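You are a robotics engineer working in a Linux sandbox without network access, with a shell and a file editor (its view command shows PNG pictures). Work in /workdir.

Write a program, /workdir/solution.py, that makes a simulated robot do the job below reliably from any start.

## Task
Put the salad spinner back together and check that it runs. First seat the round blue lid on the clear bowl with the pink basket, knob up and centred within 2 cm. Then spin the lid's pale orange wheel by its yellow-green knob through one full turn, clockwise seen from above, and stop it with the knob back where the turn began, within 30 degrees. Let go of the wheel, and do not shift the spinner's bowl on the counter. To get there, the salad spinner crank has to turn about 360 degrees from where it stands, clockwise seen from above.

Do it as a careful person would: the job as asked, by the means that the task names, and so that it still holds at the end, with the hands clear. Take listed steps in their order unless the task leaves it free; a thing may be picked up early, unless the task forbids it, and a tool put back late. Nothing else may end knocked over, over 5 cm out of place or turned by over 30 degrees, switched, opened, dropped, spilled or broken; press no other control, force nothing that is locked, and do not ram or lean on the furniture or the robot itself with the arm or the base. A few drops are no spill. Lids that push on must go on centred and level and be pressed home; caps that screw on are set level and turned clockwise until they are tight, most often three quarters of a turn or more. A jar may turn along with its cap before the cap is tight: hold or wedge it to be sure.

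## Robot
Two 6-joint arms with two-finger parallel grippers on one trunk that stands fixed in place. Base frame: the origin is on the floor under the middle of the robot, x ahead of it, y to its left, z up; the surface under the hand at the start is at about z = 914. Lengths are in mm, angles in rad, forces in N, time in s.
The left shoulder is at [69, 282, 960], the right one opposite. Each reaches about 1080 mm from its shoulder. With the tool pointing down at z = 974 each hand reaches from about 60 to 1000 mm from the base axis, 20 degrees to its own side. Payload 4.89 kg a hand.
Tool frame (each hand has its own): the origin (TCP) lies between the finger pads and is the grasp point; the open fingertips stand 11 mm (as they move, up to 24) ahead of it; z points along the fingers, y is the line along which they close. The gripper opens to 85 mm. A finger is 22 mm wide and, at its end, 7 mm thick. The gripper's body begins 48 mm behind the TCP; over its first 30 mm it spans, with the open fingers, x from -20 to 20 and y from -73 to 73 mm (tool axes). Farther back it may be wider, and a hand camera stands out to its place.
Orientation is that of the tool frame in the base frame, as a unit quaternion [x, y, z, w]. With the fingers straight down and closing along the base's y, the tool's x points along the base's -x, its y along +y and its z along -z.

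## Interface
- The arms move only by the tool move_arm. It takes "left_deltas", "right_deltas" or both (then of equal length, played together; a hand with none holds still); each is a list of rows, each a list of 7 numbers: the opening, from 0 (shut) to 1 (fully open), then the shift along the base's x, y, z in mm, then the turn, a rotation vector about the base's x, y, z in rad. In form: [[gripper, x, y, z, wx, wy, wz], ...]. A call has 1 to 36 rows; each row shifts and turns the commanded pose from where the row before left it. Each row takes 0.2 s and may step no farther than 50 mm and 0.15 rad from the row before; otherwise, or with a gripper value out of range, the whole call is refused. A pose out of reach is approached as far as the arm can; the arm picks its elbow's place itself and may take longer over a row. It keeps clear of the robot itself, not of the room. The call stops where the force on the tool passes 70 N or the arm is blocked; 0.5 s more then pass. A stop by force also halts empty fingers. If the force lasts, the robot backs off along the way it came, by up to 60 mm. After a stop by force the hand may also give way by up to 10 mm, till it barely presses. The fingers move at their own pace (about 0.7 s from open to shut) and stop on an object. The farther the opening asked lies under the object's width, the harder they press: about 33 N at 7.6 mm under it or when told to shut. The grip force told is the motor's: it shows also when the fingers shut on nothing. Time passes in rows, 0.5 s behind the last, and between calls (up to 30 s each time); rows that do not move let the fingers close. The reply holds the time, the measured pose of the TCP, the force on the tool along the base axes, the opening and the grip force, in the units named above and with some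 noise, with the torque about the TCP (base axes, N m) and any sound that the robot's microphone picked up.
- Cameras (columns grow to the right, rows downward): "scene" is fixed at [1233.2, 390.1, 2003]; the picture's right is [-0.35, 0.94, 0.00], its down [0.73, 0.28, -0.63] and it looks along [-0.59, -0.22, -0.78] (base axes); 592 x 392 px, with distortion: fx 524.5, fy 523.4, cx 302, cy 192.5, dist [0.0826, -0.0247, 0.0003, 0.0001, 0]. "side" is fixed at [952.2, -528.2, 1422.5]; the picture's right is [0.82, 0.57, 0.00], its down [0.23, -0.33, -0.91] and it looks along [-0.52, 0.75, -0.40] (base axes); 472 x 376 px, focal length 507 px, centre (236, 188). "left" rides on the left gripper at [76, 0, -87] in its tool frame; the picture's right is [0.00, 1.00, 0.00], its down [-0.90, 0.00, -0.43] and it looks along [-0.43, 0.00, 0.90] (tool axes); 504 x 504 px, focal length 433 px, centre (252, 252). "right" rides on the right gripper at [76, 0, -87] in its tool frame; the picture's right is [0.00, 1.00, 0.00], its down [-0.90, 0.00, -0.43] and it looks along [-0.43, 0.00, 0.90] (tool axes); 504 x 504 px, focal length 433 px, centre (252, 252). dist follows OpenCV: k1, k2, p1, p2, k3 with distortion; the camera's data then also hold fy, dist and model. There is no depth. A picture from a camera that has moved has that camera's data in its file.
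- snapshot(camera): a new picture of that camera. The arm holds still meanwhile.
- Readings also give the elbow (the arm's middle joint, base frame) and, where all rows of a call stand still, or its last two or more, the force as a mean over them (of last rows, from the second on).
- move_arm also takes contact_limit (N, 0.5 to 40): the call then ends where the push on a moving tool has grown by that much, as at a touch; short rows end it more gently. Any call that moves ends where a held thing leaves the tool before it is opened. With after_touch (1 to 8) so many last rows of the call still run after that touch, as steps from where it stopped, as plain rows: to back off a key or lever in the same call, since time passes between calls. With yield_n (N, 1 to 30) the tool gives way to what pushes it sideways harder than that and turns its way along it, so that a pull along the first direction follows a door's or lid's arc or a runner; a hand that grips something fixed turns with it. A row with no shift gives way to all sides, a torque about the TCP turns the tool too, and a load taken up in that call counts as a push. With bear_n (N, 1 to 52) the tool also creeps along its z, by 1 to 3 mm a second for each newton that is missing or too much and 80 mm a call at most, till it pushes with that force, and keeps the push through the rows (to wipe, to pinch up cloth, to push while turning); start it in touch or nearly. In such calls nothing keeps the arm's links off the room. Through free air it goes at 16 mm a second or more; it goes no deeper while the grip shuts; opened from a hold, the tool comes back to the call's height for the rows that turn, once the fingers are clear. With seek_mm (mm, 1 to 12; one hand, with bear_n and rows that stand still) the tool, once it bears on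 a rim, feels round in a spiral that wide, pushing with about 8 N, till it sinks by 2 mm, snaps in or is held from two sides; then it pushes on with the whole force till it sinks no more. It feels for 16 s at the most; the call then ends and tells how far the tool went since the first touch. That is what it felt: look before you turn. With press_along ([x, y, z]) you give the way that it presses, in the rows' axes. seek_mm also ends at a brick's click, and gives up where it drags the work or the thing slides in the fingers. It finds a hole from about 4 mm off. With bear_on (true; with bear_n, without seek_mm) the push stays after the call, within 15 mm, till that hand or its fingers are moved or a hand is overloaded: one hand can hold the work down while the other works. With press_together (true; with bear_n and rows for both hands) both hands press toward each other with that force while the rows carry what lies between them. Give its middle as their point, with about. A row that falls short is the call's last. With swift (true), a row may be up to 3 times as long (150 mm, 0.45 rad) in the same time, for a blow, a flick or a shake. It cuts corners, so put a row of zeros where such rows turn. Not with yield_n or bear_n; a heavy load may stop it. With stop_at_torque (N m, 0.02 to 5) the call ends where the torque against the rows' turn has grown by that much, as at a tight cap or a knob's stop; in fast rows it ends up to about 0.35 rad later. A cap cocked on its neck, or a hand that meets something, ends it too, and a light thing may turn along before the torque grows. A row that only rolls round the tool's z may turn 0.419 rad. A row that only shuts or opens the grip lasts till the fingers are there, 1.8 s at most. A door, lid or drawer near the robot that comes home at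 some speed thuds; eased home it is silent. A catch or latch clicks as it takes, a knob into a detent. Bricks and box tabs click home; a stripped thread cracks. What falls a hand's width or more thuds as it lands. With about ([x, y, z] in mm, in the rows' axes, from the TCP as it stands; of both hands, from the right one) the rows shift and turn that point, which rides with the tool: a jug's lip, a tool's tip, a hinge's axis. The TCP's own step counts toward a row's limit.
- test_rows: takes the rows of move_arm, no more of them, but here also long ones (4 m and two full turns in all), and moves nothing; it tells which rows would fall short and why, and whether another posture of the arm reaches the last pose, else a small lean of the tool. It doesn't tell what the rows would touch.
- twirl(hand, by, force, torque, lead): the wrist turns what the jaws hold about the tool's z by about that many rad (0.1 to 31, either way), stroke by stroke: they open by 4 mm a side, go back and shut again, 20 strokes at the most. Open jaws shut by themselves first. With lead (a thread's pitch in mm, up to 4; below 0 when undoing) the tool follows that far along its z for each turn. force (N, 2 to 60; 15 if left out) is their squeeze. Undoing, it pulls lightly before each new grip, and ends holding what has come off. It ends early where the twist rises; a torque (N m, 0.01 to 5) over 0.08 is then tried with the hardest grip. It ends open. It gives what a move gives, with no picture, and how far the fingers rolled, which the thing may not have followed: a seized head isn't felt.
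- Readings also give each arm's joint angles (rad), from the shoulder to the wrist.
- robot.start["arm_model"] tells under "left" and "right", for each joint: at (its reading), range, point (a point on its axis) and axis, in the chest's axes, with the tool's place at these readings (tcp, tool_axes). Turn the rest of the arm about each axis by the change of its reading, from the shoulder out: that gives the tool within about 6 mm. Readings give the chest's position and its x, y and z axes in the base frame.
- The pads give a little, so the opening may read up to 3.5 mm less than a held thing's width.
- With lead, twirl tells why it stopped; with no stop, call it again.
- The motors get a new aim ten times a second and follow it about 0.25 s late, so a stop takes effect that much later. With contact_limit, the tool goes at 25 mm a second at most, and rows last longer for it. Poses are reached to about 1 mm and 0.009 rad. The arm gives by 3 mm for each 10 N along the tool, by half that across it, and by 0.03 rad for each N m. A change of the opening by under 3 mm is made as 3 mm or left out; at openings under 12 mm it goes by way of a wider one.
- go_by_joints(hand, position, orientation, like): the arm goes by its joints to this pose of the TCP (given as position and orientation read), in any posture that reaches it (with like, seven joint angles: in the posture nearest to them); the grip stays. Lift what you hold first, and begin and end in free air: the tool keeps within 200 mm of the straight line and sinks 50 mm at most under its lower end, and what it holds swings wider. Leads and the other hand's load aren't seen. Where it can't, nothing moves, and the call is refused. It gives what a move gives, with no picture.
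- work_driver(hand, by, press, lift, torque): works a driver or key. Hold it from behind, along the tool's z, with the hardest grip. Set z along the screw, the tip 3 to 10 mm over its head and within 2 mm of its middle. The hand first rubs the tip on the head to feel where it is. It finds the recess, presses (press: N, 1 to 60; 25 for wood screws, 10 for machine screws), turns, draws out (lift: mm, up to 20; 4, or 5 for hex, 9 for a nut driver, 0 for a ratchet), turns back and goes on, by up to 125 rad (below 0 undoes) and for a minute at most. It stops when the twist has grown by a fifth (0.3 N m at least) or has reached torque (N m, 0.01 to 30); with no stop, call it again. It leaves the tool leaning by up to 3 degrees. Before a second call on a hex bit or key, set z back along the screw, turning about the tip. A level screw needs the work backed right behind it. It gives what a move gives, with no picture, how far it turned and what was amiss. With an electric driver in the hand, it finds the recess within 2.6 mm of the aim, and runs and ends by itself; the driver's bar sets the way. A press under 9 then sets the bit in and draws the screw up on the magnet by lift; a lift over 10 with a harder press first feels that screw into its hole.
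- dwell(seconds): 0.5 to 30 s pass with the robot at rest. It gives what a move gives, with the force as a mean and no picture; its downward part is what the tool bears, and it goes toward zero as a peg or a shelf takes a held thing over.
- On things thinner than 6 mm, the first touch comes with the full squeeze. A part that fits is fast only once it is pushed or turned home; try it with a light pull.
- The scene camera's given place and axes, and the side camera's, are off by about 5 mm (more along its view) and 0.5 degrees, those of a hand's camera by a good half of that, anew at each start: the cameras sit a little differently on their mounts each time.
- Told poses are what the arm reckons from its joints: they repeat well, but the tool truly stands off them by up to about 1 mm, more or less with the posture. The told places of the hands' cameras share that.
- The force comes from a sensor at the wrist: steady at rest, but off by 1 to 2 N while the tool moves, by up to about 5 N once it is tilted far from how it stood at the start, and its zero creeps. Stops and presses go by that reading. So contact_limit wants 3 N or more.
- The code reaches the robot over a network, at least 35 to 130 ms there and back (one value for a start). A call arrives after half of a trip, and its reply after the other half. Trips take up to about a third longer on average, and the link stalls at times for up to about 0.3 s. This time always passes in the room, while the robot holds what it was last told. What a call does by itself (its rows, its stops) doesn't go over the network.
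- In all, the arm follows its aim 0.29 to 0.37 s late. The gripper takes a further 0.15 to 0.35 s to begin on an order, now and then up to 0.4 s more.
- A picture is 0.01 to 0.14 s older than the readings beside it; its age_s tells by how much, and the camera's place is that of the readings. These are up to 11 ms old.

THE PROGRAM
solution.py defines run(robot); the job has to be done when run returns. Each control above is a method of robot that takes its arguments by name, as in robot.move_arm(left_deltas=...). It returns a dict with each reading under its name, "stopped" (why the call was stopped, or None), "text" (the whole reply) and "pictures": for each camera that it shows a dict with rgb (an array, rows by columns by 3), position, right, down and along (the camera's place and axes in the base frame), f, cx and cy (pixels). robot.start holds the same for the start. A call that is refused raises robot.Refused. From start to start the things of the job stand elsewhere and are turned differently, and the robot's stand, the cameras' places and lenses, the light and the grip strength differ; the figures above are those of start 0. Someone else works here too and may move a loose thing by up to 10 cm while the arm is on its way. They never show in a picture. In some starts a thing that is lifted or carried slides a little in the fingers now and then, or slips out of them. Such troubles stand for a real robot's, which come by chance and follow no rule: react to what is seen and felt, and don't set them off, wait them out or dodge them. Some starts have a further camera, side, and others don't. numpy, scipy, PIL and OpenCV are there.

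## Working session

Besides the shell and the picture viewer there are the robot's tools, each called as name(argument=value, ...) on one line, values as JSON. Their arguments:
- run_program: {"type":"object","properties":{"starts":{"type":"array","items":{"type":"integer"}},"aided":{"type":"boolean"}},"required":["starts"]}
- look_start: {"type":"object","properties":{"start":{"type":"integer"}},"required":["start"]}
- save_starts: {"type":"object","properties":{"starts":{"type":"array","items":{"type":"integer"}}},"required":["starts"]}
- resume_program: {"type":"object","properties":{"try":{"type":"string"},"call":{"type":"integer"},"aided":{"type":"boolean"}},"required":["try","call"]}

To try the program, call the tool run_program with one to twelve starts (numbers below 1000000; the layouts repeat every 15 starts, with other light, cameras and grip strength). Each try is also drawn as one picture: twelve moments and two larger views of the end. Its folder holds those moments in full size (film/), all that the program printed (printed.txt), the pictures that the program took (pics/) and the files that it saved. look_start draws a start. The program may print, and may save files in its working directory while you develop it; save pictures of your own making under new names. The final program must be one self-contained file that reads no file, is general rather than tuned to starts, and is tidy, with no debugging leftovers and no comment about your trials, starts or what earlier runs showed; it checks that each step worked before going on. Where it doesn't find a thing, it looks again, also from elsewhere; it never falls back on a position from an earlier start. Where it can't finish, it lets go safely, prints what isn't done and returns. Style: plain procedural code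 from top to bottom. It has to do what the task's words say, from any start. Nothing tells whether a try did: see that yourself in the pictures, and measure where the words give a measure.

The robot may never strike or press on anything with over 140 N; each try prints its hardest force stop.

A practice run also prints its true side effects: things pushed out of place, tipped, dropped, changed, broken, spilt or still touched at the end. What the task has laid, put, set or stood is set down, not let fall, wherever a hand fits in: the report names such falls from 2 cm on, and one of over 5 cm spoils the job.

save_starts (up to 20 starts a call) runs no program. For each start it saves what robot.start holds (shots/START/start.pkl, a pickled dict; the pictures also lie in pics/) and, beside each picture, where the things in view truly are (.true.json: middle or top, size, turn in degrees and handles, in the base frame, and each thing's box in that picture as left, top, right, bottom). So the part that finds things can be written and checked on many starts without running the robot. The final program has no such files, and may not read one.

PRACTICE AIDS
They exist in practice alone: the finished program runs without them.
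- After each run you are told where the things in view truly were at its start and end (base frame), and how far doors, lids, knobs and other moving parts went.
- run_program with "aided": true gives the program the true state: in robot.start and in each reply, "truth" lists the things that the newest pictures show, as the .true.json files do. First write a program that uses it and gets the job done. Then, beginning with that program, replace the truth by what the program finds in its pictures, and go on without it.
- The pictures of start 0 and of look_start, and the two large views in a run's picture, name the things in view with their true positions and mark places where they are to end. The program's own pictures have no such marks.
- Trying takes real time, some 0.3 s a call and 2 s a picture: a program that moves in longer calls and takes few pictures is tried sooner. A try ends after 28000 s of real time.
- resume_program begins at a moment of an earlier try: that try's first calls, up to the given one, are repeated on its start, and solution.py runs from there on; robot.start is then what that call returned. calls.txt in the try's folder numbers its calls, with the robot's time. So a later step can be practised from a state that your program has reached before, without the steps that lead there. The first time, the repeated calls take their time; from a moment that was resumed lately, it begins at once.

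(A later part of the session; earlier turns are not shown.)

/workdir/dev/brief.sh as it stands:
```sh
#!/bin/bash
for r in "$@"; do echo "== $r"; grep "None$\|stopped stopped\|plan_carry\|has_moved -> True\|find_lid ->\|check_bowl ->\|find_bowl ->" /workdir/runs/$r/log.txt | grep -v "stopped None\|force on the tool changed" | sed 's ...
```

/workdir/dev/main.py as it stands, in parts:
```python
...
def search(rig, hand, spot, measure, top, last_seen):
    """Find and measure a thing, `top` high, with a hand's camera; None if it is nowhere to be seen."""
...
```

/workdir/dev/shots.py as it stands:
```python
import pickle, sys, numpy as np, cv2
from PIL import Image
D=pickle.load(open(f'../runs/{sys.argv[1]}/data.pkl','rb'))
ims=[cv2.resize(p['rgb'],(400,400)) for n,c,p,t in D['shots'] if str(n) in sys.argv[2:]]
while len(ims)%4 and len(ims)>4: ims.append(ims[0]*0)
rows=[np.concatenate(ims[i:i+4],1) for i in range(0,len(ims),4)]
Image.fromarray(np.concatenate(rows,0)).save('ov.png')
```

```bash
cd /workdir; dev/brief.sh 017_start6000 017_start6018 017_start6039 017_start6047 017_start6073
```

```text
== 017_start6000
 49 find_bowl -> [581.9, 284.3, 914]
 54.6 find_lid -> lid(595.8 -48.2 913.6 tilt 0 0 ax 268.3 cr 120.7 wa 147.7)
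 54.6 plan_carry -> plan(left lean 0 [[596, -48, 929], [593, 23, 929], [593, 23, 1067], [582, 284, 1067]])
 91.6 find_lid -> lid(587.1 89.3 974.5 tilt 33.7 1.6 ax 277.3 cr 131.6 wa 145.7)
 95.4 find_bowl -> [581.5, 291.1, 914]
 95.4 plan_carry -> plan(left lean 0 [[589, 14, 929]])
 120.8 find_lid -> lid(587.3 14.1 913.5 tilt 0 0 ax 272.3 cr 123.4 wa 148.8)
 125 find_bowl -> [581.2, 291.2, 914]
 125 plan_carry -> plan(left lean 0 [[587, 14, 929], [587, 29, 929], [587, 29, 1067], [581, 291, 1067]])
 156.8 check_bowl -> [581.2, 291.2, 914]
 172.2 find_lid -> lid(582.4 290.9 1039.5 tilt -0.3 -0.7 ax 291.2 cr 140.7 wa 150.5)
 200.9 find_lid -> lid(582.1 290.5 1039.4 tilt -0.6 -0.6 ax 290.5 cr 319.1 wa -28.6)
 229.3 find_lid -> lid(582 290.7 1039.6 tilt -0.3 -0.6 ax 291.2 cr 139.6 wa 151.6)
== 017_start6018
 52.6 find_bowl -> [777.3, 142.5, 914]
 57.9 find_lid -> lid(687.8 -136.2 913.8 tilt 0 -0 ax 339.5 cr 193.3 wa 146.2)
 57.9 plan_carry -> plan(left lean 0 [[688, -136, 929], [655, -89, 929], [655, -89, 1067], [777, 143, 1067]])
 63.7 fit_lid -> None
 63.7 straddle_knob -> None
 71.7 find_lid -> lid(685.3 -217.3 913.7 tilt 0 -0 ax 340.9 cr 194.9 wa 146)
 76.3 find_bowl -> [777.1, 142.5, 914]
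 76.3 plan_carry -> plan(left lean 12 [[685, -217, 929], [712, -111, 929], [712, -111, 1067], [777, 142, 1067]])
 116.2 find_lid -> lid(720.7 -96.1 914 tilt 0 -0 ax 345.2 cr 200.4 wa 144.8)
 120.4 find_bowl -> [777.3, 142.7, 914]
 120.4 plan_carry -> plan(left lean 12 [[717, -112, 929], [717, -112, 1067], [777, 143, 1067]])
 148.1 check_bowl -> [777.3, 142.7, 914]
 163.4 find_lid -> lid(778 142.6 1039.7 tilt -0.2 -0.4 ax 1.5 cr 219.4 wa 142.1)
 191.6 find_lid -> lid(778.2 142.7 1039.4 tilt -0.3 -0.5 ax 1 cr 38.8 wa -37.9)
 220.1 find_lid -> lid(778.2 142.5 1039.5 tilt -0.3 -0.5 ax 1.5 cr 214.6 wa 146.9)
== 017_start6039
 54 find_bowl -> [673.1, 213.7, 914]
 60.5 find_lid -> lid(672.4 -272.5 913 tilt 0 0 ax 59.3 cr 273.4 wa 145.9)
 60.5 plan_carry -> plan(right lean 20 [[672, -273, 929], [673, -48, 929], [673, -48, 1067], [673, 214, 1067]])
 75.9 fit_lid -> None
 77.3 straddle_knob -> None
 86.9 find_lid -> lid(744.2 -267 913.5 tilt 0 0 ax 60.4 cr 274.4 wa 146)
 95.4 find_bowl -> [673, 214, 914]
 95.4 plan_carry -> plan(right lean 20 [[744, -267, 929], [711, -45, 929], [711, -45, 1067], [673, 214, 1067]])
 140.1 find_lid -> lid(707.1 -4.6 913.6 tilt 0 0 ax 86.9 cr 301.5 wa 145.4)
 148.2 find_bowl -> [671, 220.4, 914]
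 148.2 plan_carry -> plan(left lean 0 [[667, -42, 929], [667, -42, 1067], [671, 220, 1067]])
 176.5 check_bowl -> [671, 220.4, 914]
 192.5 find_lid -> lid(670.6 220.6 1039.2 tilt -0.5 0.4 ax 102.1 cr 314.1 wa 148)
 221.4 find_lid -> lid(670.5 221 1039.2 tilt -0.3 0.3 ax 101.7 cr 133.5 wa -31.8)
 250.2 find_lid -> lid(670.5 220.6 1039.1 tilt -0.6 0.3 ax 101.9 cr 313 wa 148.9)
== 017_start6047
 51.1 find_bowl -> [721.1, 194.9, 914]
 56.7 find_lid -> lid(685.2 -148.6 913.7 tilt 0 0 ax 139 cr 352.7 wa 146.2)
 56.7 plan_carry -> plan(left lean 4 [[685, -149, 929], [649, -57, 929], [649, -57, 1067], [721, 195, 1067]])
 66.6 fit_lid -> None
 68 straddle_knob -> None
 75.5 find_lid -> lid(763.1 -142.9 913.8 tilt 0 0 ax 139 cr 352.5 wa 146.5)
 79.8 find_bowl -> [721.1, 195.2, 914]
 79.8 plan_carry -> plan(left lean 16 [[763, -143, 929], [753, -65, 929], [753, -65, 1067], [721, 195, 1067]])
 118.9 find_lid -> lid(736 104.8 1041 tilt 0 -0.2 ax 146.6 cr -0.6 wa 147.2)
 123.9 check_bowl -> [721.1, 195.2, 914]
 123.9 plan_carry -> plan(left lean 0 [[736, 105, 1067], [721, 195, 1067]])
 147.7 check_bowl -> [721.1, 195.2, 914]
 162.9 find_lid -> lid(720.3 193.6 1040.2 tilt -1.3 0.6 ax 151.9 cr 5 wa 146.9)
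 191.8 find_lid -> lid(718.2 194.2 1040.2 tilt -1 1.4 ax 151.1 cr 185.9 wa -34.8)
 220.6 find_lid -> lid(721.7 196.2 1039.4 tilt -0.1 0.5 ax 150.8 cr 4.5 wa 146.3)
== 017_start6073
 51.6 find_bowl -> [737.2, 180.9, 914]
 57 find_lid -> lid(758.3 -152.7 913.7 tilt 0 0 ax 32.7 cr 247.5 wa 145.1)
 57 plan_carry -> plan(left lean 16 [[758, -153, 929], [708, -79, 929], [708, -79, 1067], [737, 181, 1067]])
 94.9 find_lid -> lid(712 -50.1 914 tilt 0 -0 ax 45.7 cr 261.1 wa 144.5)
 98.8 find_bowl -> [737.9, 187.4, 914]
 98.8 plan_carry -> plan(left lean 12 [[709, -73, 929], [709, -73, 1067], [738, 187, 1067]])
 125.8 check_bowl -> [737.9, 187.4, 914]
 140.6 find_lid -> lid(740.3 187.7 1039.9 tilt 0.3 -1.5 ax 63.5 cr 278.7 wa 144.8)
 168.3 find_lid -> lid(737.8 187.8 1039.7 tilt 0.4 -0.8 ax 63 cr 94.3 wa -31.3)
 196.6 find_lid -> lid(737.8 187.8 1039.6 tilt 0.3 -0.8 ax 62.8 cr 277.2 wa 145.6)
```

View /workdir/runs/017_start6039/film.png

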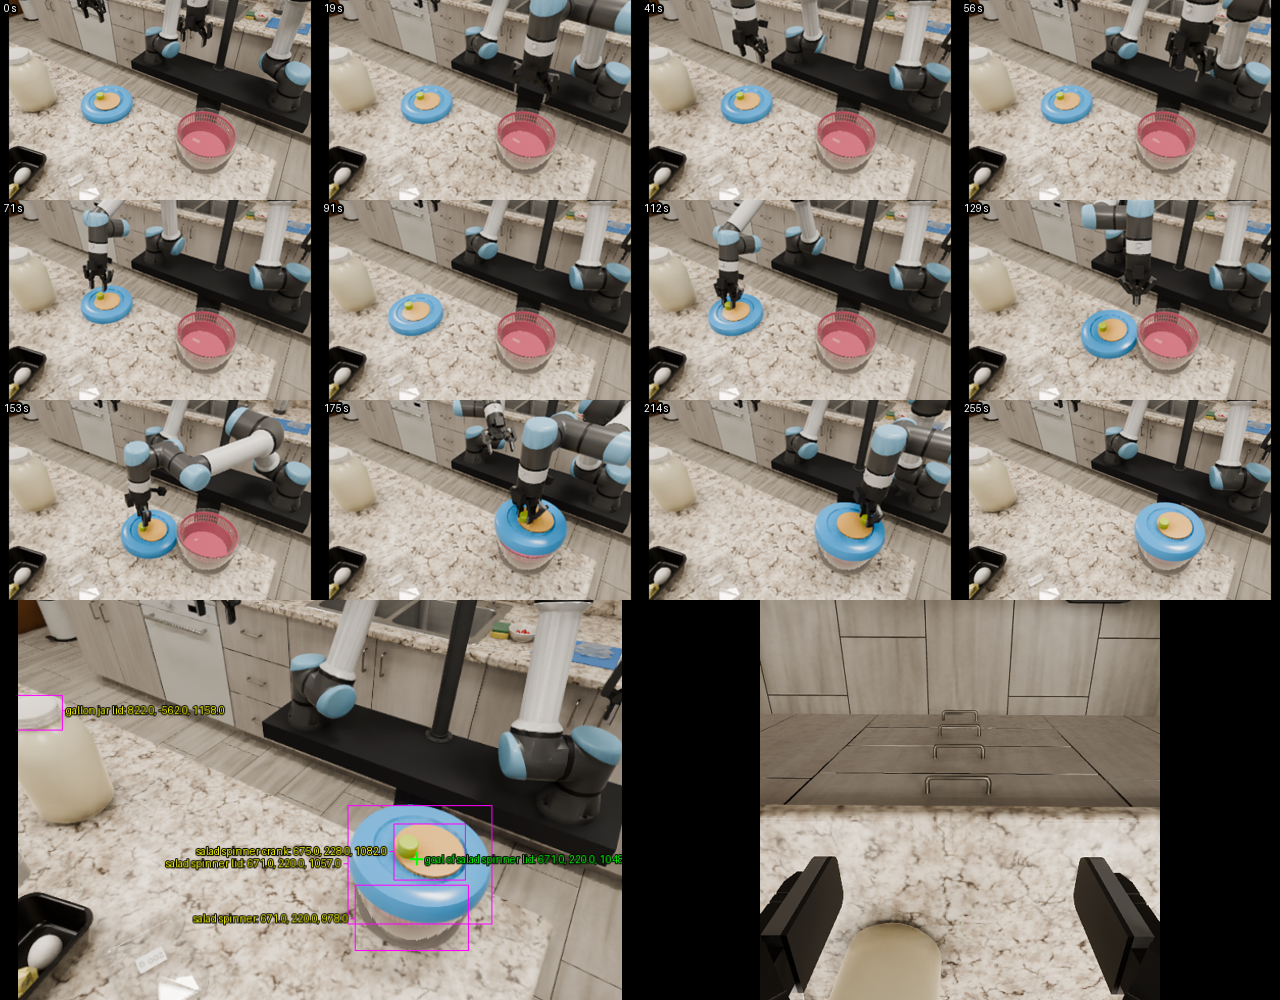

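```bash
cd /workdir; ls dev/*.py | tr '\n' ' '; grep -ln "seek_mm\|bear_n" dev/*.py runs/*/solution.py 2>/dev/null; ls runs/006_start0 runs/007_start0; for r in 004 005 006 007; do echo == $r; head -c 1300 runs/${r}_start0/printed.txt; done
```

```text
dev/a1.py dev/c1.py dev/d1.py dev/devlog.py dev/droptest.py dev/e1.py dev/e2.py dev/e3.py dev/e4.py dev/e5.py dev/e6.py dev/g1.py dev/g2.py dev/geo.py dev/lib.py dev/list.py dev/m2.py dev/main.py dev/main_v1.py dev/mkset.py dev/mont.py dev/ov.py dev/s1.py dev/shots.py dev/t_cal.py dev/t_geo.py dev/t_geo2.py dev/t_hand.py dev/t_k.py dev/t_map.py dev/t_spot.py dev/t_vis.py dev/t_wide.py dev/v_cam.py dev/e4.py
runs/005_start0/solution.py
runs/006_start0:
calls.txt
film
film.png
pics
printed.txt
solution.py

runs/007_start0:
calls.txt
film
film.png
pics
printed.txt
solution.py
== 004
 left t 39.6 p [562.8, 301.8, 1114.8] F [-0.9, 0.1, -1.3] T [0.01, -0.1, 0.02] gap 33.2 33.2 stop None q [-0.031, 0.016, 0.0, 1.628, 1.648, 1.573, -0.782]
(0, 0) [-0.2  0.3 -7.7] F [0.  0.7 0.7] T [ 0.04 -0.15 -0.01] [583.0, 284.0, 1059.0] [1041.0, 1077.0] [0.0, 0.01, -1.0] [582.0, 284.0, 978.0]
(1, 1) [ 1.4  0.9 -7.7] F [ 0.4 -0.1  1.6] T [ 0.15 -0.07 -0.01] [584.0, 285.0, 1059.0] [1041.0, 1077.0] [0.01, 0.0, -1.0] [582.0, 284.0, 978.0]
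(2, 2) [ 2.1  1.4 -7.5] F [ 0.4 -0.4  0.6] T [ 0.06 -0.04 -0.04] [585.0, 285.0, 1059.0] [1041.0, 1077.0] [0.01, 0.0, -1.0] [582.0, 284.0, 978.0]
(3.5, 3.5) [ 3.2  3.6 -6.7] F [0.7 0.  0.7] T [ 0.04  0.11 -0.01] [586.0, 288.0, 1059.0] [1042.0, 1076.0] [0.0, 0.0, -1.0] [582.0, 284.0, 978.0]
(-1, -1) [-1.1 -1.3 -6.7] F [ 0.4  0.5 -0.5] T [-0.11  0.05 -0.01] [581.0, 283.0, 1059.0] [1042.0, 1077.0] [0.0, 0.0, -1.0] [582.0, 284.0, 978.0]
(-2, -2) [-1.4 -1.  -6.2] F [ 0.8  0.5 -0.2] T [-0.1   0.14 -0.01] [581.0, 283.0, 1060.0] [1042.0, 1078.0] [0.0, 0.0, -1.0] [582.0, 284.0, 978.0]
(-3.5, -3.5) [-3.3 -4.  -6.9] F [-0.1  0.5  0.9] T [-0.15 -0.07 -0.02] [579.0, 280.0, 1059.0] [1042.0, 1077.0] [0.0, 0.0, -1.0] [582.0, 284.0, 978.0]
(2, -2) [ 2.4 -1.7 -8. ] F [ 0.4 -0.2 -0.3] T [ 0.02  0.03 -0.03] [586.0, 282.0, 1059.0] [1039.0, 1078.0] [0.01, -0.01, -1.0] == 005
 left t 39.6 p [562.8, 301.8, 1114.8] F [-0.9, 0.1, -1.3] T [0.01, -0.1, 0.02] gap 33.2 33.2 stop None q [-0.031, 0.016, 0.0, 1.628, 1.648, 1.573, -0.782]
touch left t 42.1 p [562.5, 302.0, 1107.3] F [-0.7, 0.4, -0.6] T [0.07, -0.21, 0.01] gap 33.2 32.6 stop stopped in row 10 (left hand): the force on the tool changed by as much as was asked; the commanded pose now lies on the row's line, as far along as the tool got q [-0.03, 0.016, 0.0, 1.648, 1.67, 1.576, -0.78]
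    [583.0, 284.0, 1059.0] [1041.0, 1077.0] 120.0 [0.0, 0.01, -1.0] -0.4 [582.0, 284.0, 978.0] -80.0
['the left tool went since the first touch: [-0.7, -1.1, -1.6]', 'chest position: [-0.1, -0.1, 960.0]', 'chest axes: [[1.0, 0.0, 0.0001], [0.0, 1.0, 0.0001], [-0.0001, -0.0001, 1.0]]'] ['stopped', 'text', 'clock', 'the left tool went since the first touch', 'chest position', 'chest axes', 'truth', 'pictures']
seek left t 59.6 p [562.0, 300.7, 1104.3] F [1.1, -0.7, 6.8] T [-0.32, 0.06, 0.03] gap 33.2 33.2 stop None q [-0.03, 0.016, 0.0, 1.656, 1.677, 1.569, -0.787]
    [582.0, 283.0, 1057.0] [1038.0, 1075.0] 122.0 [0.01, 0.0, -1.0] 1.4 [582.0, 283.0, 978.0] -79.0
press left t 63.5 p [562.1, 301.1, 1104.1] F [-1.7, -1.6, 21.8] T [0.03, -0.1, -0.06] gap 33.2 32.6 stop None q [-0.033, 0.012, 0.0, 1.663, 1.688, 1.566, -0.801== 006
(0, 0, 0) off [ 0.  0. 79.] [1038.0, 1076.0] 120.0 [0.0, 0.01, -1.0] 0.9 [582.0, 284.0, 978.0] -81.0 0.1
(0, 0, 4) off [ 0.  0. 78.] [1038.0, 1075.0] 124.0 [0.0, 0.01, -1.0] 0.4 [582.0, 284.0, 978.0] -81.0 0.1
(0, 0, 8) off [-1.  1. 80.] [1038.0, 1078.0] 129.0 [-0.01, 0.02, -1.0] 0.2 [582.0, 284.0, 978.0] -81.0 0.1
(0, 0, 12) off [ 0.  2. 80.] [1037.0, 1078.0] 133.0 [0.01, 0.02, -1.0] 1.6 [583.0, 283.0, 978.0] -80.0 0.1
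(0, 0, 16) off [ 0.  0. 79.] [1038.0, 1076.0] 136.0 [0.0, 0.01, -1.0] 0.9 [583.0, 283.0, 978.0] -80.0 0.2
(1.5, 0, 0) off [ 2.  0. 80.] [1037.0, 1078.0] 122.0 [0.02, 0.0, -1.0] 2.0 [583.0, 283.0, 978.0] -80.0 0.1
(3, 0, 0) off [ 3.  0. 80.] [1036.0, 1079.0] 122.0 [0.03, 0.0, -1.0] 1.7 [583.0, 283.0, 978.0] -80.0 0.1
(5, 0, 0) off [ 4.  1. 80.] [1036.0, 1079.0] 123.0 [0.03, 0.01, -1.0] 4.0 [584.0, 282.0, 978.0] -80.0 -0.2
(8, 0, 0) off [ 8.  0. 80.] [1036.0, 1081.0] 124.0 [0.03, 0.0, -1.0] 4.8 [584.0, 282.0, 978.0] -80.0 -0.2
(-3, 0, 0) off [-5.  0. 80.] [1036.0, 1080.0] 125.0 [-0.03, 0.0, -1.0] 1.4 [584.0, 282.0, 978.0] -80.0 -0.2
(0, 3, 0) off [ 0.  4. 80.] [1036.0, 1079.0] 125.0 [0.0, 0.03, -1.0] 1.2 [584.0, 282.0, 978.0] -80.0 -0.1
(0, -3, 0) off [ 0. -3. 80.] [1036.0, 1079.0] 124.0 [0.0, -0.03, -1.0] -1.3 [585.0, 282.0, 978.0] -80.0 -0.2
(0, -6, 0) off [ 2. -6== 007
 off [ 0.  0. 79.] [1038.0, 1075.0] 121.0 [0.01, 0.01, -1.0] -0.1 [582.0, 284.0, 978.0] -80.0 -0.0 F [0.0, 0.6, -0.7] [-0.12, -0.01, 0.0]
 left t 66.2 p [561.5, 301.2, 1156.3] F [-0.1, 0.2, -0.5] T [-0.03, -0.05, 0.0] gap 42.9 0.0 stop None q [-0.03, 0.014, 0.0, 1.522, 1.534, 1.571, 2.066]
down off [ 0.  0. 79.] [1038.0, 1075.0] 121.0 [0.01, 0.01, -1.0] -0.1 [582.0, 284.0, 978.0] -80.0 -0.0 F [-0.9, 0.2, 0.1] [-0.03, -0.13, 0.01]
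0 off [-1.  0. 79.] [1038.0, 1075.0] 121.0 [0.01, 0.01, -1.0] 36.9 [583.0, 284.0, 978.0] -80.0 -0.0 F [-1.3, 0.2, -0.3] [-0.04, -0.16, 0.0]
1 off [-1.  0. 79.] [1038.0, 1075.0] 121.0 [0.01, 0.01, -1.0] 82.0 [583.0, 284.0, 978.0] -80.0 -0.0 F [-1.1, 0.9, -0.1] [-0.08, -0.14, -0.02]
2 off [ 0.  0. 79.] [1038.0, 1075.0] 120.0 [0.01, 0.01, -1.0] 126.6 [582.0, 284.0, 978.0] -80.0 -0.0 F [-0.1, 1.0, -0.5] [-0.15, -0.01, -0.01]
3 off [ 0.  0. 79.] [1038.0, 1075.0] 120.0 [0.01, 0.01, -1.0] 172.7 [582.0, 284.0, 978.0] -80.0 0.0 F [0.0, 0.7, -0.6] [-0.09, -0.04, 0.0]
rest off [ 0.  0. 79.] [1038.0, 1075.0] 120.0 [0.01, 0.01, -1.0] 172.7 [582.0, 284.0, 978.0] -80.0 0.0 F [-0.2, 0.5, -0.7] [-0.07, -0.04, 0.0]
up off [ 0.  0. 79.] [1038.0, 1075.0] 120.0 [0.01, 0.01, -1.0] 172.8 [582.0, 284.0, 978.0] -80.0 0.0 F [-0.6, 0.4, -0.8] [-0.06, -0.09, 0.0]
 off [ 0.  0. 79.]
```

```bash
cd /workdir; cat dev/main.py dev/devlog.py > solution.py
```

```text
(no output)
```

run_program(starts=[2,4,5,6,7,8,10,11,14,12,61,23], aided=true)

```text
start 2: the program ran to its end; ended at 172 s after 113 calls; force stops 0; side effects: none; picture: runs/018_start2/film.png
truly, at the start (base frame, mm): salad spinner lid middle [685.0, -149.0, 931.0], turned -7.0 degrees; salad spinner middle [721.0, 195.0, 978.0], turned 168.0 degrees; salad spinner crank middle [683.0, -141.0, 956.0], turned to 0.0 degrees (shut 0.0, open 360.0); salad spinner basket middle [721.0, 195.0, 969.0], turned to -0.0 degrees (shut 0.0, open 360.0)
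truly, at the end (base frame, mm): salad spinner lid middle [720.0, 194.0, 1057.0], turned 17.0 degrees; salad spinner middle [720.0, 194.0, 978.0], turned 168.0 degrees; salad spinner crank middle [716.0, 201.0, 1082.0], turned to 362.1 degrees (shut 0.0, open 360.0); gallon jar lid middle [822.0, -512.0, 1158.0], turned 0.0 degrees
truly, parts that move: salad spinner crank turns from 0 (shut) to 360 (open) degrees: 0 at the start, 0 to 362.1 on the way, 362.1 at the end; salad spinner basket turns from 0 (shut) to 360 (open) degrees: -0 at the start, -0.1 to -0 on the way, 0 at the end; oil drawer slides from 0 (shut) to 292 (open) mm: 0 at the start, 0 to 0 on the way, 0 at the end; utensil top drawer slides from 0 (shut) to 292 (open) mm: 0 at the start, 0 to 0 on the way, 0 at the end
Done: the lid sits 0.8 mm off the bowl's middle, and the wheel has turned 362 degrees clockwise.

start 4: the program ran to its end; ended at 170 s after 113 calls; force stops 0; side effects: none; picture: runs/018_start4/film.png
truly, at the start (base frame, mm): salad spinner lid middle [712.0, -158.0, 931.0], turned -116.0 degrees; salad spinner middle [786.0, 361.0, 978.0], turned -180.0 degrees; salad spinner crank middle [720.0, -159.0, 956.0], turned to 0.0 degrees (shut 0.0, open 360.0); gallon jar lid middle [822.0, -462.0, 1158.0], turned 0.0 degrees; gallon jar middle [822.0, -462.0, 1039.0], turned 0.0 degrees
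truly, at the end (base frame, mm): salad spinner lid middle [786.0, 362.0, 1057.0], turned -82.0 degrees; salad spinner middle [786.0, 362.0, 978.0], turned -180.0 degrees; salad spinner crank middle [793.0, 365.0, 1083.0], turned to 362.4 degrees (shut 0.0, open 360.0); gallon jar lid middle [822.0, -462.0, 1158.0], turned 0.0 degrees
truly, parts that move: salad spinner crank turns from 0 (shut) to 360 (open) degrees: 0 at the start, 0 to 362.4 on the way, 362.4 at the end; salad spinner basket turns from 0 (shut) to 360 (open) degrees: -0 at the start, -0 to -0 on the way, 0 at the end; oil drawer slides from 0 (shut) to 292 (open) mm: 0 at the start, 0 to 0 on the way, 0 at the end; utensil top drawer slides from 0 (shut) to 292 (open) mm: 0 at the start, 0 to 0 on the way, 0 at the end
Done: the lid sits 1.4 mm off the bowl's middle, and the wheel has turned 362 degrees clockwise.

start 5: the program ran to its end; ended at 172 s after 119 calls; force stops 0; side effects: none; picture: runs/018_start5/film.png
truly, at the start (base frame, mm): salad spinner lid middle [703.0, -112.0, 931.0], turned -17.0 degrees; salad spinner middle [730.0, 319.0, 978.0], turned -126.0 degrees; salad spinner crank middle [703.0, -104.0, 956.0], turned to 0.0 degrees (shut 0.0, open 360.0); salad spinner basket middle [730.0, 319.0, 969.0], turned to -0.0 degrees (shut 0.0, open 360.0)
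truly, at the end (base frame, mm): salad spinner lid middle [730.0, 318.0, 1056.0], turned 14.0 degrees; salad spinner middle [730.0, 318.0, 978.0], turned -126.0 degrees; salad spinner crank middle [725.0, 326.0, 1082.0], turned to 358.2 degrees (shut 0.0, open 360.0); gallon jar lid middle [822.0, -512.0, 1158.0], turned 0.0 degrees
truly, parts that move: salad spinner crank turns from 0 (shut) to 360 (open) degrees: 0 at the start, -1.2 to 358.2 on the way, 358.2 at the end; salad spinner basket turns from 0 (shut) to 360 (open) degrees: -0 at the start, -0.1 to -0 on the way, -0 at the end; oil drawer slides from 0 (shut) to 292 (open) mm: 0 at the start, 0 to 0 on the way, 0 at the end; utensil top drawer slides from 0 (shut) to 292 (open) mm: 0 at the start, 0 to 0 on the way, 0 at the end
Done: the lid sits 1.1 mm off the bowl's middle, and the wheel has turned 358 degrees clockwise.

start 6: the program ran to its end; ended at 160 s after 113 calls; force stops 0; side effects: none; picture: runs/018_start6/film.png
truly, at the start (base frame, mm): salad spinner lid middle [660.0, -201.0, 931.0], turned 75.0 degrees; salad spinner middle [646.0, 121.0, 978.0], turned -120.0 degrees; salad spinner crank middle [652.0, -202.0, 956.0], turned to 0.0 degrees (shut 0.0, open 360.0); salad spinner basket middle [646.0, 121.0, 969.0], turned to -0.0 degrees (shut 0.0, open 360.0)
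truly, at the end (base frame, mm): salad spinner lid middle [647.0, 120.0, 1056.0], turned 94.0 degrees; salad spinner middle [647.0, 120.0, 978.0], turned -120.0 degrees; salad spinner crank middle [640.0, 117.0, 1081.0], turned to 361.0 degrees (shut 0.0, open 360.0); gallon jar middle [772.0, -512.0, 1039.0], turned 0.0 degrees
truly, parts that move: salad spinner crank turns from 0 (shut) to 360 (open) degrees: 0 at the start, 0 to 361 on the way, 361 at the end; salad spinner basket turns from 0 (shut) to 360 (open) degrees: -0 at the start, -0.2 to -0 on the way, -0.1 at the end; oil drawer slides from 0 (shut) to 292 (open) mm: 0 at the start, 0 to 0 on the way, 0 at the end
Done: the lid sits 0.6 mm off the bowl's middle, and the wheel has turned 359 degrees clockwise.

start 7: the program ran to its end; ended at 165 s after 113 calls; force stops 0; side effects: none; picture: runs/018_start7/film.png
truly, at the start (base frame, mm): salad spinner lid middle [622.0, -161.0, 931.0], turned -21.0 degrees; salad spinner middle [578.0, 193.0, 978.0], turned 54.0 degrees; salad spinner crank middle [622.0, -153.0, 956.0], turned to 0.0 degrees (shut 0.0, open 360.0); salad spinner basket middle [578.0, 193.0, 969.0], turned to -0.0 degrees (shut 0.0, open 360.0); gallon jar lid middle [722.0, -512.0, 1158.0], turned 0.0 degrees
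truly, at the end (base frame, mm): salad spinner lid middle [578.0, 193.0, 1056.0], turned -1.0 degrees; salad spinner middle [578.0, 193.0, 978.0], turned 54.0 degrees; salad spinner crank middle [576.0, 200.0, 1082.0], turned to 363.3 degrees (shut 0.0, open 360.0); gallon jar lid middle [722.0, -512.0, 1158.0], turned 0.0 degrees; gallon jar middle [722.0, -512.0, 1039.0], turned 0.0 degrees; salad spinner basket middle [578.0, 193.0, 969.0], turned to 0.2 degrees (shut 0.0, open 360.0)
truly, parts that move: salad spinner crank turns from 0 (shut) to 360 (open) degrees: 0 at the start, 0 to 363.3 on the way, 363.3 at the end; salad spinner basket turns from 0 (shut) to 360 (open) degrees: -0 at the start, -0 to 0.2 on the way, 0.2 at the end; oil drawer slides from 0 (shut) to 292 (open) mm: 0 at the start, 0 to 0 on the way, 0 at the end; utensil top drawer slides from 0 (shut) to 292 (open) mm: 0 at the start, 0 to 0 on the way, 0 at the end
Done: the lid sits 0.6 mm off the bowl's middle, and the wheel has turned 364 degrees clockwise.

start 8: the program ran to its end; ended at 177 s after 113 calls; force stops 0; side effects: none; picture: runs/018_start8/film.png
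truly, at the start (base frame, mm): salad spinner lid middle [633.0, -172.0, 931.0], turned -22.0 degrees; salad spinner middle [663.0, 234.0, 978.0], turned -17.0 degrees; salad spinner crank middle [634.0, -164.0, 956.0], turned to 0.0 degrees (shut 0.0, open 360.0); gallon jar lid middle [772.0, -462.0, 1158.0], turned 0.0 degrees; gallon jar middle [772.0, -462.0, 1039.0], turned 0.0 degrees; salad spinner basket middle [663.0, 234.0, 969.0], turned to -0.0 degrees (shut 0.0, open 360.0)
truly, at the end (base frame, mm): salad spinner lid middle [663.0, 234.0, 1057.0], turned 6.0 degrees; salad spinner middle [663.0, 234.0, 978.0], turned -17.0 degrees; salad spinner crank middle [659.0, 241.0, 1082.0], turned to 359.1 degrees (shut 0.0, open 360.0); gallon jar lid middle [772.0, -462.0, 1158.0], turned 0.0 degrees; gallon jar middle [772.0, -462.0, 1039.0], turned 0.0 degrees; salad spinner basket middle [663.0, 234.0, 969.0], turned to 0.0 degrees (shut 0.0, open 360.0)
truly, parts that move: salad spinner crank turns from 0 (shut) to 360 (open) degrees: 0 at the start, -1.4 to 359.1 on the way, 359.1 at the end; salad spinner basket turns from 0 (shut) to 360 (open) degrees: -0 at the start, -0 to -0 on the way, 0 at the end; oil drawer slides from 0 (shut) to 292 (open) mm: 0 at the start, 0 to 0 on the way, 0 at the end; utensil top drawer slides from 0 (shut) to 292 (open) mm: 0 at the start, 0 to 0 on the way, 0 at the end
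Done: the lid sits 0.4 mm off the bowl's middle, and the wheel has turned 361 degrees clockwise.

start 10: the program ran to its end; ended at 253 s after 182 calls; force stops 0; side effects: none; picture: runs/018_start10/film.png
truly, at the start (base frame, mm): salad spinner lid middle [573.0, -269.0, 931.0], turned 165.0 degrees; salad spinner middle [655.0, 325.0, 978.0], turned -87.0 degrees; salad spinner crank middle [573.0, -277.0, 956.0], turned to 0.0 degrees (shut 0.0, open 360.0); gallon jar lid middle [722.0, -512.0, 1158.0], turned 0.0 degrees
truly, at the end (base frame, mm): salad spinner lid middle [656.0, 325.0, 1056.0], turned -151.0 degrees; salad spinner middle [656.0, 325.0, 978.0], turned -87.0 degrees; salad spinner crank middle [662.0, 319.0, 1081.0], turned to 355.6 degrees (shut 0.0, open 360.0); gallon jar lid middle [722.0, -512.0, 1158.0], turned 0.0 degrees; salad spinner basket middle [656.0, 325.0, 969.0], turned to -0.0 degrees (shut 0.0, open 360.0); gallon jar middle [722.0, -512.0, 1039.0], turned 0.0 degrees
truly, parts that move: salad spinner crank turns from 0 (shut) to 360 (open) degrees: 0 at the start, -9.2 to 355.6 on the way, 355.6 at the end; salad spinner basket turns from 0 (shut) to 360 (open) degrees: -0 at the start, -0 to -0 on the way, -0 at the end; oil drawer slides from 0 (shut) to 292 (open) mm: 0 at the start, 0 to 0 on the way, 0 at the end; utensil top drawer slides from 0 (shut) to 292 (open) mm: 0 at the start, 0 to 0 on the way, 0 at the end
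Done: the lid sits 0.3 mm off the bowl's middle, and the wheel has turned 364 degrees clockwise.

start 11: the program ran to its end; ended at 164 s after 113 calls; force stops 0; side effects: none; picture: runs/018_start11/film.png
truly, at the start (base frame, mm): salad spinner lid middle [708.0, -149.0, 931.0], turned -165.0 degrees; salad spinner middle [704.0, 173.0, 978.0], turned -5.0 degrees; salad spinner crank middle [713.0, -156.0, 956.0], turned to 0.0 degrees (shut 0.0, open 360.0); gallon jar lid middle [772.0, -512.0, 1158.0], turned 0.0 degrees; salad spinner basket middle [704.0, 173.0, 969.0], turned to -0.0 degrees (shut 0.0, open 360.0); gallon jar middle [772.0, -512.0, 1039.0], turned 0.0 degrees
truly, at the end (base frame, mm): salad spinner lid middle [704.0, 173.0, 1056.0], turned -145.0 degrees; salad spinner middle [704.0, 173.0, 978.0], turned -5.0 degrees; salad spinner crank middle [711.0, 168.0, 1081.0], turned to 355.5 degrees (shut 0.0, open 360.0); gallon jar lid middle [772.0, -512.0, 1158.0], turned 0.0 degrees; gallon jar middle [772.0, -512.0, 1039.0], turned 0.0 degrees
truly, parts that move: salad spinner crank turns from 0 (shut) to 360 (open) degrees: 0 at the start, -0.7 to 355.5 on the way, 355.5 at the end; salad spinner basket turns from 0 (shut) to 360 (open) degrees: -0 at the start, -0 to 0.2 on the way, 0.2 at the end; oil drawer slides from 0 (shut) to 292 (open) mm: 0 at the start, 0 to 0 on the way, 0 at the end
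Done: the lid sits 0.8 mm off the bowl's middle, and the wheel has turned 356 degrees clockwise.

start 14: the program ran to its end; ended at 193 s after 134 calls; force stops 0; side effects: none; picture: runs/018_start14/film.png
truly, at the start (base frame, mm): salad spinner lid middle [653.0, -121.0, 931.0], turned -53.0 degrees; salad spinner middle [613.0, 252.0, 978.0], turned 35.0 degrees; salad spinner crank middle [658.0, -114.0, 956.0], turned to 0.0 degrees (shut 0.0, open 360.0); salad spinner basket middle [613.0, 252.0, 969.0], turned to -0.0 degrees (shut 0.0, open 360.0); gallon jar lid middle [772.0, -462.0, 1158.0], turned 0.0 degrees
truly, at the end (base frame, mm): salad spinner lid middle [613.0, 251.0, 1057.0], turned -27.0 degrees; salad spinner middle [613.0, 251.0, 978.0], turned 35.0 degrees; salad spinner crank middle [614.0, 260.0, 1082.0], turned to 359.7 degrees (shut 0.0, open 360.0); gallon jar lid middle [772.0, -462.0, 1158.0], turned 0.0 degrees; salad spinner basket middle [613.0, 251.0, 969.0], turned to 0.2 degrees (shut 0.0, open 360.0); gallon jar middle [772.0, -462.0, 1039.0], turned 0.0 degrees
truly, parts that move: salad spinner crank turns from 0 (shut) to 360 (open) degrees: 0 at the start, 0 to 359.7 on the way, 359.7 at the end; salad spinner basket turns from 0 (shut) to 360 (open) degrees: -0 at the start, -0.1 to 0.2 on the way, 0.2 at the end; oil drawer slides from 0 (shut) to 292 (open) mm: 0 at the start, 0 to 0 on the way, 0 at the end
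Done: the lid sits 1.3 mm off the bowl's middle, and the wheel has turned 359 degrees clockwise.

start 12: the program ran to its end; ended at 205 s after 135 calls; force stops 0; side effects: none; picture: runs/018_start12/film.png
truly, at the start (base frame, mm): salad spinner lid middle [664.0, -276.0, 931.0], turned 122.0 degrees; salad spinner middle [717.0, 58.0, 978.0], turned -178.0 degrees; salad spinner crank middle [659.0, -282.0, 956.0], turned to 0.0 degrees (shut 0.0, open 360.0); salad spinner basket middle [717.0, 58.0, 969.0], turned to -0.0 degrees (shut 0.0, open 360.0)
truly, at the end (base frame, mm): salad spinner lid middle [717.0, 58.0, 1057.0], turned 137.0 degrees; salad spinner middle [717.0, 58.0, 978.0], turned -178.0 degrees; salad spinner crank middle [714.0, 51.0, 1083.0], turned to 357.5 degrees (shut 0.0, open 360.0); gallon jar lid middle [822.0, -562.0, 1158.0], turned 0.0 degrees
truly, parts that move: salad spinner crank turns from 0 (shut) to 360 (open) degrees: 0 at the start, 0 to 357.5 on the way, 357.5 at the end; salad spinner basket turns from 0 (shut) to 360 (open) degrees: -0 at the start, -0 to 0.2 on the way, 0.2 at the end; oil drawer slides from 0 (shut) to 292 (open) mm: 0 at the start, 0 to 0 on the way, 0 at the end; utensil top drawer slides from 0 (shut) to 292 (open) mm: 0 at the start, 0 to 0 on the way, 0 at the end
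Done: the lid sits 0.3 mm off the bowl's middle, and the wheel has turned 355 degrees clockwise.

start 61: the program ran to its end; ended at 171 s after 113 calls; force stops 0; side effects: none; picture: runs/018_start61/film.png
truly, at the start (base frame, mm): salad spinner lid middle [618.0, -191.0, 931.0], turned -97.0 degrees; salad spinner middle [577.0, 227.0, 978.0], turned 69.0 degrees; salad spinner crank middle [626.0, -189.0, 956.0], turned to 0.0 degrees (shut 0.0, open 360.0); salad spinner basket middle [577.0, 227.0, 969.0], turned to -0.0 degrees (shut 0.0, open 360.0); gallon jar lid middle [722.0, -512.0, 1158.0], turned 0.0 degrees; gallon jar middle [722.0, -512.0, 1039.0], turned 0.0 degrees; oil drawer middle [626.0, 175.0, 768.0], slid to 0.0 (shut 0.0, open 292.0)
truly, at the end (base frame, mm): salad spinner lid middle [577.0, 227.0, 1056.0], turned -70.0 degrees; salad spinner middle [577.0, 227.0, 978.0], turned 69.0 degrees; salad spinner crank middle [583.0, 232.0, 1081.0], turned to 362.0 degrees (shut 0.0, open 360.0); gallon jar lid middle [722.0, -512.0, 1158.0], turned 0.0 degrees; salad spinner basket middle [577.0, 227.0, 969.0], turned to 0.0 degrees (shut 0.0, open 360.0); gallon jar middle [722.0, -512.0, 1039.0], turned 0.0 degrees
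truly, parts that move: salad spinner crank turns from 0 (shut) to 360 (open) degrees: 0 at the start, 0 to 362 on the way, 362 at the end; salad spinner basket turns from 0 (shut) to 360 (open) degrees: -0 at the start, -0 to -0 on the way, 0 at the end; oil drawer slides from 0 (shut) to 292 (open) mm: 0 at the start, 0 to 0 on the way, 0 at the end
Done: the lid sits 1.2 mm off the bowl's middle, and the wheel has turned 363 degrees clockwise.

start 23: the program ran to its end; ended at 171 s after 113 calls; force stops 0; side effects: none; picture: runs/018_start23/film.png
truly, at the start (base frame, mm): salad spinner lid middle [633.0, -172.0, 931.0], turned -22.0 degrees; salad spinner middle [663.0, 234.0, 978.0], turned -17.0 degrees; salad spinner crank middle [634.0, -164.0, 956.0], turned to 0.0 degrees (shut 0.0, open 360.0); salad spinner basket middle [663.0, 234.0, 969.0], turned to -0.0 degrees (shut 0.0, open 360.0); gallon jar lid middle [772.0, -462.0, 1158.0], turned 0.0 degrees
truly, at the end (base frame, mm): salad spinner lid middle [662.0, 234.0, 1057.0], turned 7.0 degrees; salad spinner middle [662.0, 234.0, 978.0], turned -17.0 degrees; salad spinner crank middle [659.0, 241.0, 1082.0], turned to 360.6 degrees (shut 0.0, open 360.0); gallon jar lid middle [772.0, -462.0, 1158.0], turned 0.0 degrees; gallon jar middle [772.0, -462.0, 1039.0], turned 0.0 degrees; salad spinner basket middle [662.0, 234.0, 969.0], turned to 0.0 degrees (shut 0.0, open 360.0)
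truly, parts that move: salad spinner crank turns from 0 (shut) to 360 (open) degrees: 0 at the start, -0.7 to 360.6 on the way, 360.6 at the end; salad spinner basket turns from 0 (shut) to 360 (open) degrees: -0 at the start, -0.1 to -0 on the way, 0 at the end; oil drawer slides from 0 (shut) to 292 (open) mm: 0 at the start, 0 to 0 on the way, 0 at the end; utensil top drawer slides from 0 (shut) to 292 (open) mm: 0 at the start, 0 to 0 on the way, 0 at the end
Done: the lid sits 1.4 mm off the bowl's middle, and the wheel has turned 361 degrees clockwise.
```

```bash
cd /workdir; cat > dev/stats.py <<'EOF'
import glob,re,sys,os
import numpy as np
for pat in sys.argv[1:]:
  for p in sorted(glob.glob('/workdir/runs/'+pat)):
    L=open(p+'/log.txt').read().split('\n')
    ev=[]; mins=np.ones(3); bw=[]
    for i,l in enumerate(L):
        t=l[:6].strip()
        if 'fit_lid -> lid' in l:
            a=eval(L[i-1].split('agreed')[1]); mins=np.minimum(mins,[a[0],a[1],max(a[2:])])
        if 'measure_bowl ->' in l: bw.append(eval(L[i-1].split('agreed')[1])[0])
        m=re.search(r'(\w+) -> (None|True)$',l)
        if m: ev.append(f'{m.group(1)}@{t}')
        if 'stopped stopped' in l and 'changed by as much' not in l: ev.append('STOP@'+t)
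    F=max([np.linalg.norm(eval(m)) for m in re.findall(r' F (\[.*?\])','\n'.join(L))] or [0])
    print(os.path.basename(p),'min',mins.round(2).tolist(),'bowl',bw,'F %.1f'%F,[re.search(r'plan\((\w+ lean \d+)',l).group(1) for l in L if 'plan_carry' in l],*ev)
EOF
python3 dev/stats.py '018_*'
```

```text
018_start10 min [0.96, 0.84, 0.65] bowl [0.97, 0.91, 0.91, 0.91, 0.53] F 1.6 ['left lean 0', 'left lean 0', 'left lean 0', 'left lean 0'] bowl_has_moved@77.7 STOP@109.0 bowl_has_moved@136.0
018_start11 min [0.98, 0.85, 0.65] bowl [0.86, 0.5] F 1.4 ['left lean 8']
018_start12 min [0.87, 0.86, 0.83] bowl [0.92, 0.94, 0.5] F 1.9 ['right lean 4', 'right lean 4'] fit_lid@72.2 straddle_knob@73.7
018_start14 min [0.97, 0.82, 0.52] bowl [0.88, 0.88, 0.59] F 2.2 ['left lean 0', 'left lean 16'] fit_lid@67.7 straddle_knob@69.1
018_start2 min [0.98, 0.8, 0.86] bowl [0.92, 0.53] F 1.9 ['left lean 4']
018_start23 min [0.97, 0.81, 0.78] bowl [0.87, 0.58] F 0.9 ['left lean 0']
018_start4 min [0.96, 0.75, 0.72] bowl [0.98, 0.45] F 1.6 ['left lean 12']
018_start5 min [0.99, 0.84, 0.91] bowl [0.88, 0.61] F 1.5 ['left lean 4']
018_start6 min [0.97, 0.83, 0.81] bowl [0.94, 0.58] F 1.3 ['left lean 0']
018_start61 min [0.97, 0.8, 0.52] bowl [0.9, 0.57] F 0.8 ['left lean 4']
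018_start7 min [0.98, 0.79, 0.87] bowl [0.96, 0.59] F 1.9 ['left lean 0']
018_start8 min [0.98, 0.8, 0.91] bowl [0.7, 0.53] F 0.5 ['left lean 0']
```

```bash
cd /workdir; grep "scene\|spot_bowl\|has_moved\|stopped stopped\|carry -> \|find_lid ->" runs/018_start10/log.txt | sed -n '1,44p' | sed 's/  */ /g; s/\.0\b//g' | cut -c1-140; cd dev; python3 shots.py 018_start10 $(grep "snap scene" ../runs/018_start10/log.txt | sed 's/.*#\([0-9]*\).*/\1/' | head -8)
```

```text
 46.1 #36 snap scene | lid [573, -269, 914] tilt 0 yaw 165 | bowl [655, 325] | crank 0
 46.1 spot_bowl -> [635.3, 317.3, 914]
 50.4 spot_bowl -> [652, 326, 914]
 51.7 #41 snap scene | lid [573, -269, 914] tilt 0 yaw 165 | bowl [655, 325] | crank 0
 57.1 find_lid -> lid(573.2 -269.2 913.6 tilt 0 0 ax 311.2 cr 164.7 wa 146.5)
 57.1 plan_carry -> plan(left lean 0 [[573, -269, 929], [620, 65, 929], [620, 65, 1067], [656, 325, 1067]])
 71 carry -> lid(573.2 -268.7 928.8 tilt -0.1 -0.3 ax 311.4 cr 166.1 wa 145.3)
 72.2 #57 snap scene | lid [573, -268, 930] tilt 0 yaw 165 | bowl [655, 325] | crank -1.5
 72.2 spot_bowl -> [635.2, 317.2, 914]
 72.2 bowl_has_moved -> False
 76.5 carry -> lid(616.9 67.2 927.7 tilt 1.6 2.5 ax 334 cr 189.3 wa 144.7)
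 77.7 #62 snap scene | lid [618, 68, 929] tilt 3 yaw -173 | bowl [655, 325] | crank -1.8
 77.7 spot_bowl -> [637.1, 395.2, 914]
 77.7 bowl_has_moved -> True
 80.2 #63 move left 9 rows -> [595.2, 53.8, 979.5] F [-0.3, 0.7, 0.5] gap 32.9 stopped stopped in row 8 (left hand): the force on the tool c
 87.2 find_lid -> lid(619.9 66.3 913.8 tilt -0 0 ax 333.4 cr 189.7 wa 143.7)
 91.2 spot_bowl -> [652, 326, 914]
 91.2 plan_carry -> plan(left lean 0 [[620, 65, 929], [620, 65, 1067], [655, 324, 1067]])
 105.7 carry -> lid(620.5 65.6 927.9 tilt 0.1 -0.2 ax 332.7 cr 191.4 wa 141.3)
 107 #85 snap scene | lid [620, 66, 929] tilt 0 yaw -173 | bowl [655, 325] | crank -4.8
 107 spot_bowl -> [635, 399, 914]
 107 bowl_has_moved -> False
 109 #86 move left 5 rows -> [595.4, 52.3, 1132.2] F [0.2, 0.9, -0.1] gap 0 stopped stopped in row 5 (left hand): the held thing left the to
 115.6 find_lid -> lid(595.4 61.3 913.9 tilt -0 -0 ax 333 cr 193.6 wa 139.4)
 119.7 spot_bowl -> [652, 326, 914]
 119.7 plan_carry -> plan(left lean 0 [[597, 69, 929], [597, 69, 1067], [656, 324, 1067]])
 134.8 carry -> lid(597.1 69 928.2 tilt 0.1 -0.2 ax 332.6 cr 194.7 wa 137.9)
 136 #108 snap scene | lid [597, 70, 929] tilt 0 yaw -173 | bowl [655, 325] | crank -8.3
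 136 spot_bowl -> [636.6, 316.6, 914]
 136 bowl_has_moved -> True
 138.3 #109 move left 9 rows -> [573.7, 53.8, 979.6] F [-0.5, -0.5, -1.4] gap 32.9 stopped stopped in row 8 (left hand): the force on the to
 145.6 find_lid -> lid(597.9 70.3 913.8 tilt -0 0 ax 333.3 cr 195.6 wa 137.7)
 149.9 spot_bowl -> [652, 326, 914]
 149.9 plan_carry -> plan(left lean 0 [[598, 69, 929], [598, 69, 1067], [655, 325, 1067]])
 164.8 carry -> lid(597.8 68.7 928.9 tilt 0.2 -0.1 ax 332.7 cr 195.5 wa 137.2)
 166 #131 snap scene | lid [598, 69, 930] tilt 0 yaw -173 | bowl [655, 325] | crank -8.9
 166 spot_bowl -> [636, 317.2, 914]
 166 bowl_has_moved -> False
 169.1 carry -> lid(597.3 69.1 1067 tilt -0 -0.1 ax 332.8 cr 195.8 wa 137)
 172.8 carry -> lid(652.9 323.5 1066.3 tilt 0.1 3 ax 354.3 cr 216.8 wa 137.5)
 177.6 spot_bowl -> [662, 340, 914]
 180.3 carry -> lid(655.5 324.2 1053.5 tilt -0 0.3 ax 355 cr 217.2 wa 137.8)
 182.6 #144 move left 36 rows -> [640.1, 300.4, 1104.5] F [0.5, -0.1, -1.2] gap 32.9 stopped stopped in row 8 (left hand): the force on the 
 193.2 find_lid -> lid(655.6 324.7 1039 tilt -0.1 0.4 ax -4.8 cr 217.5 wa 137.7)
```

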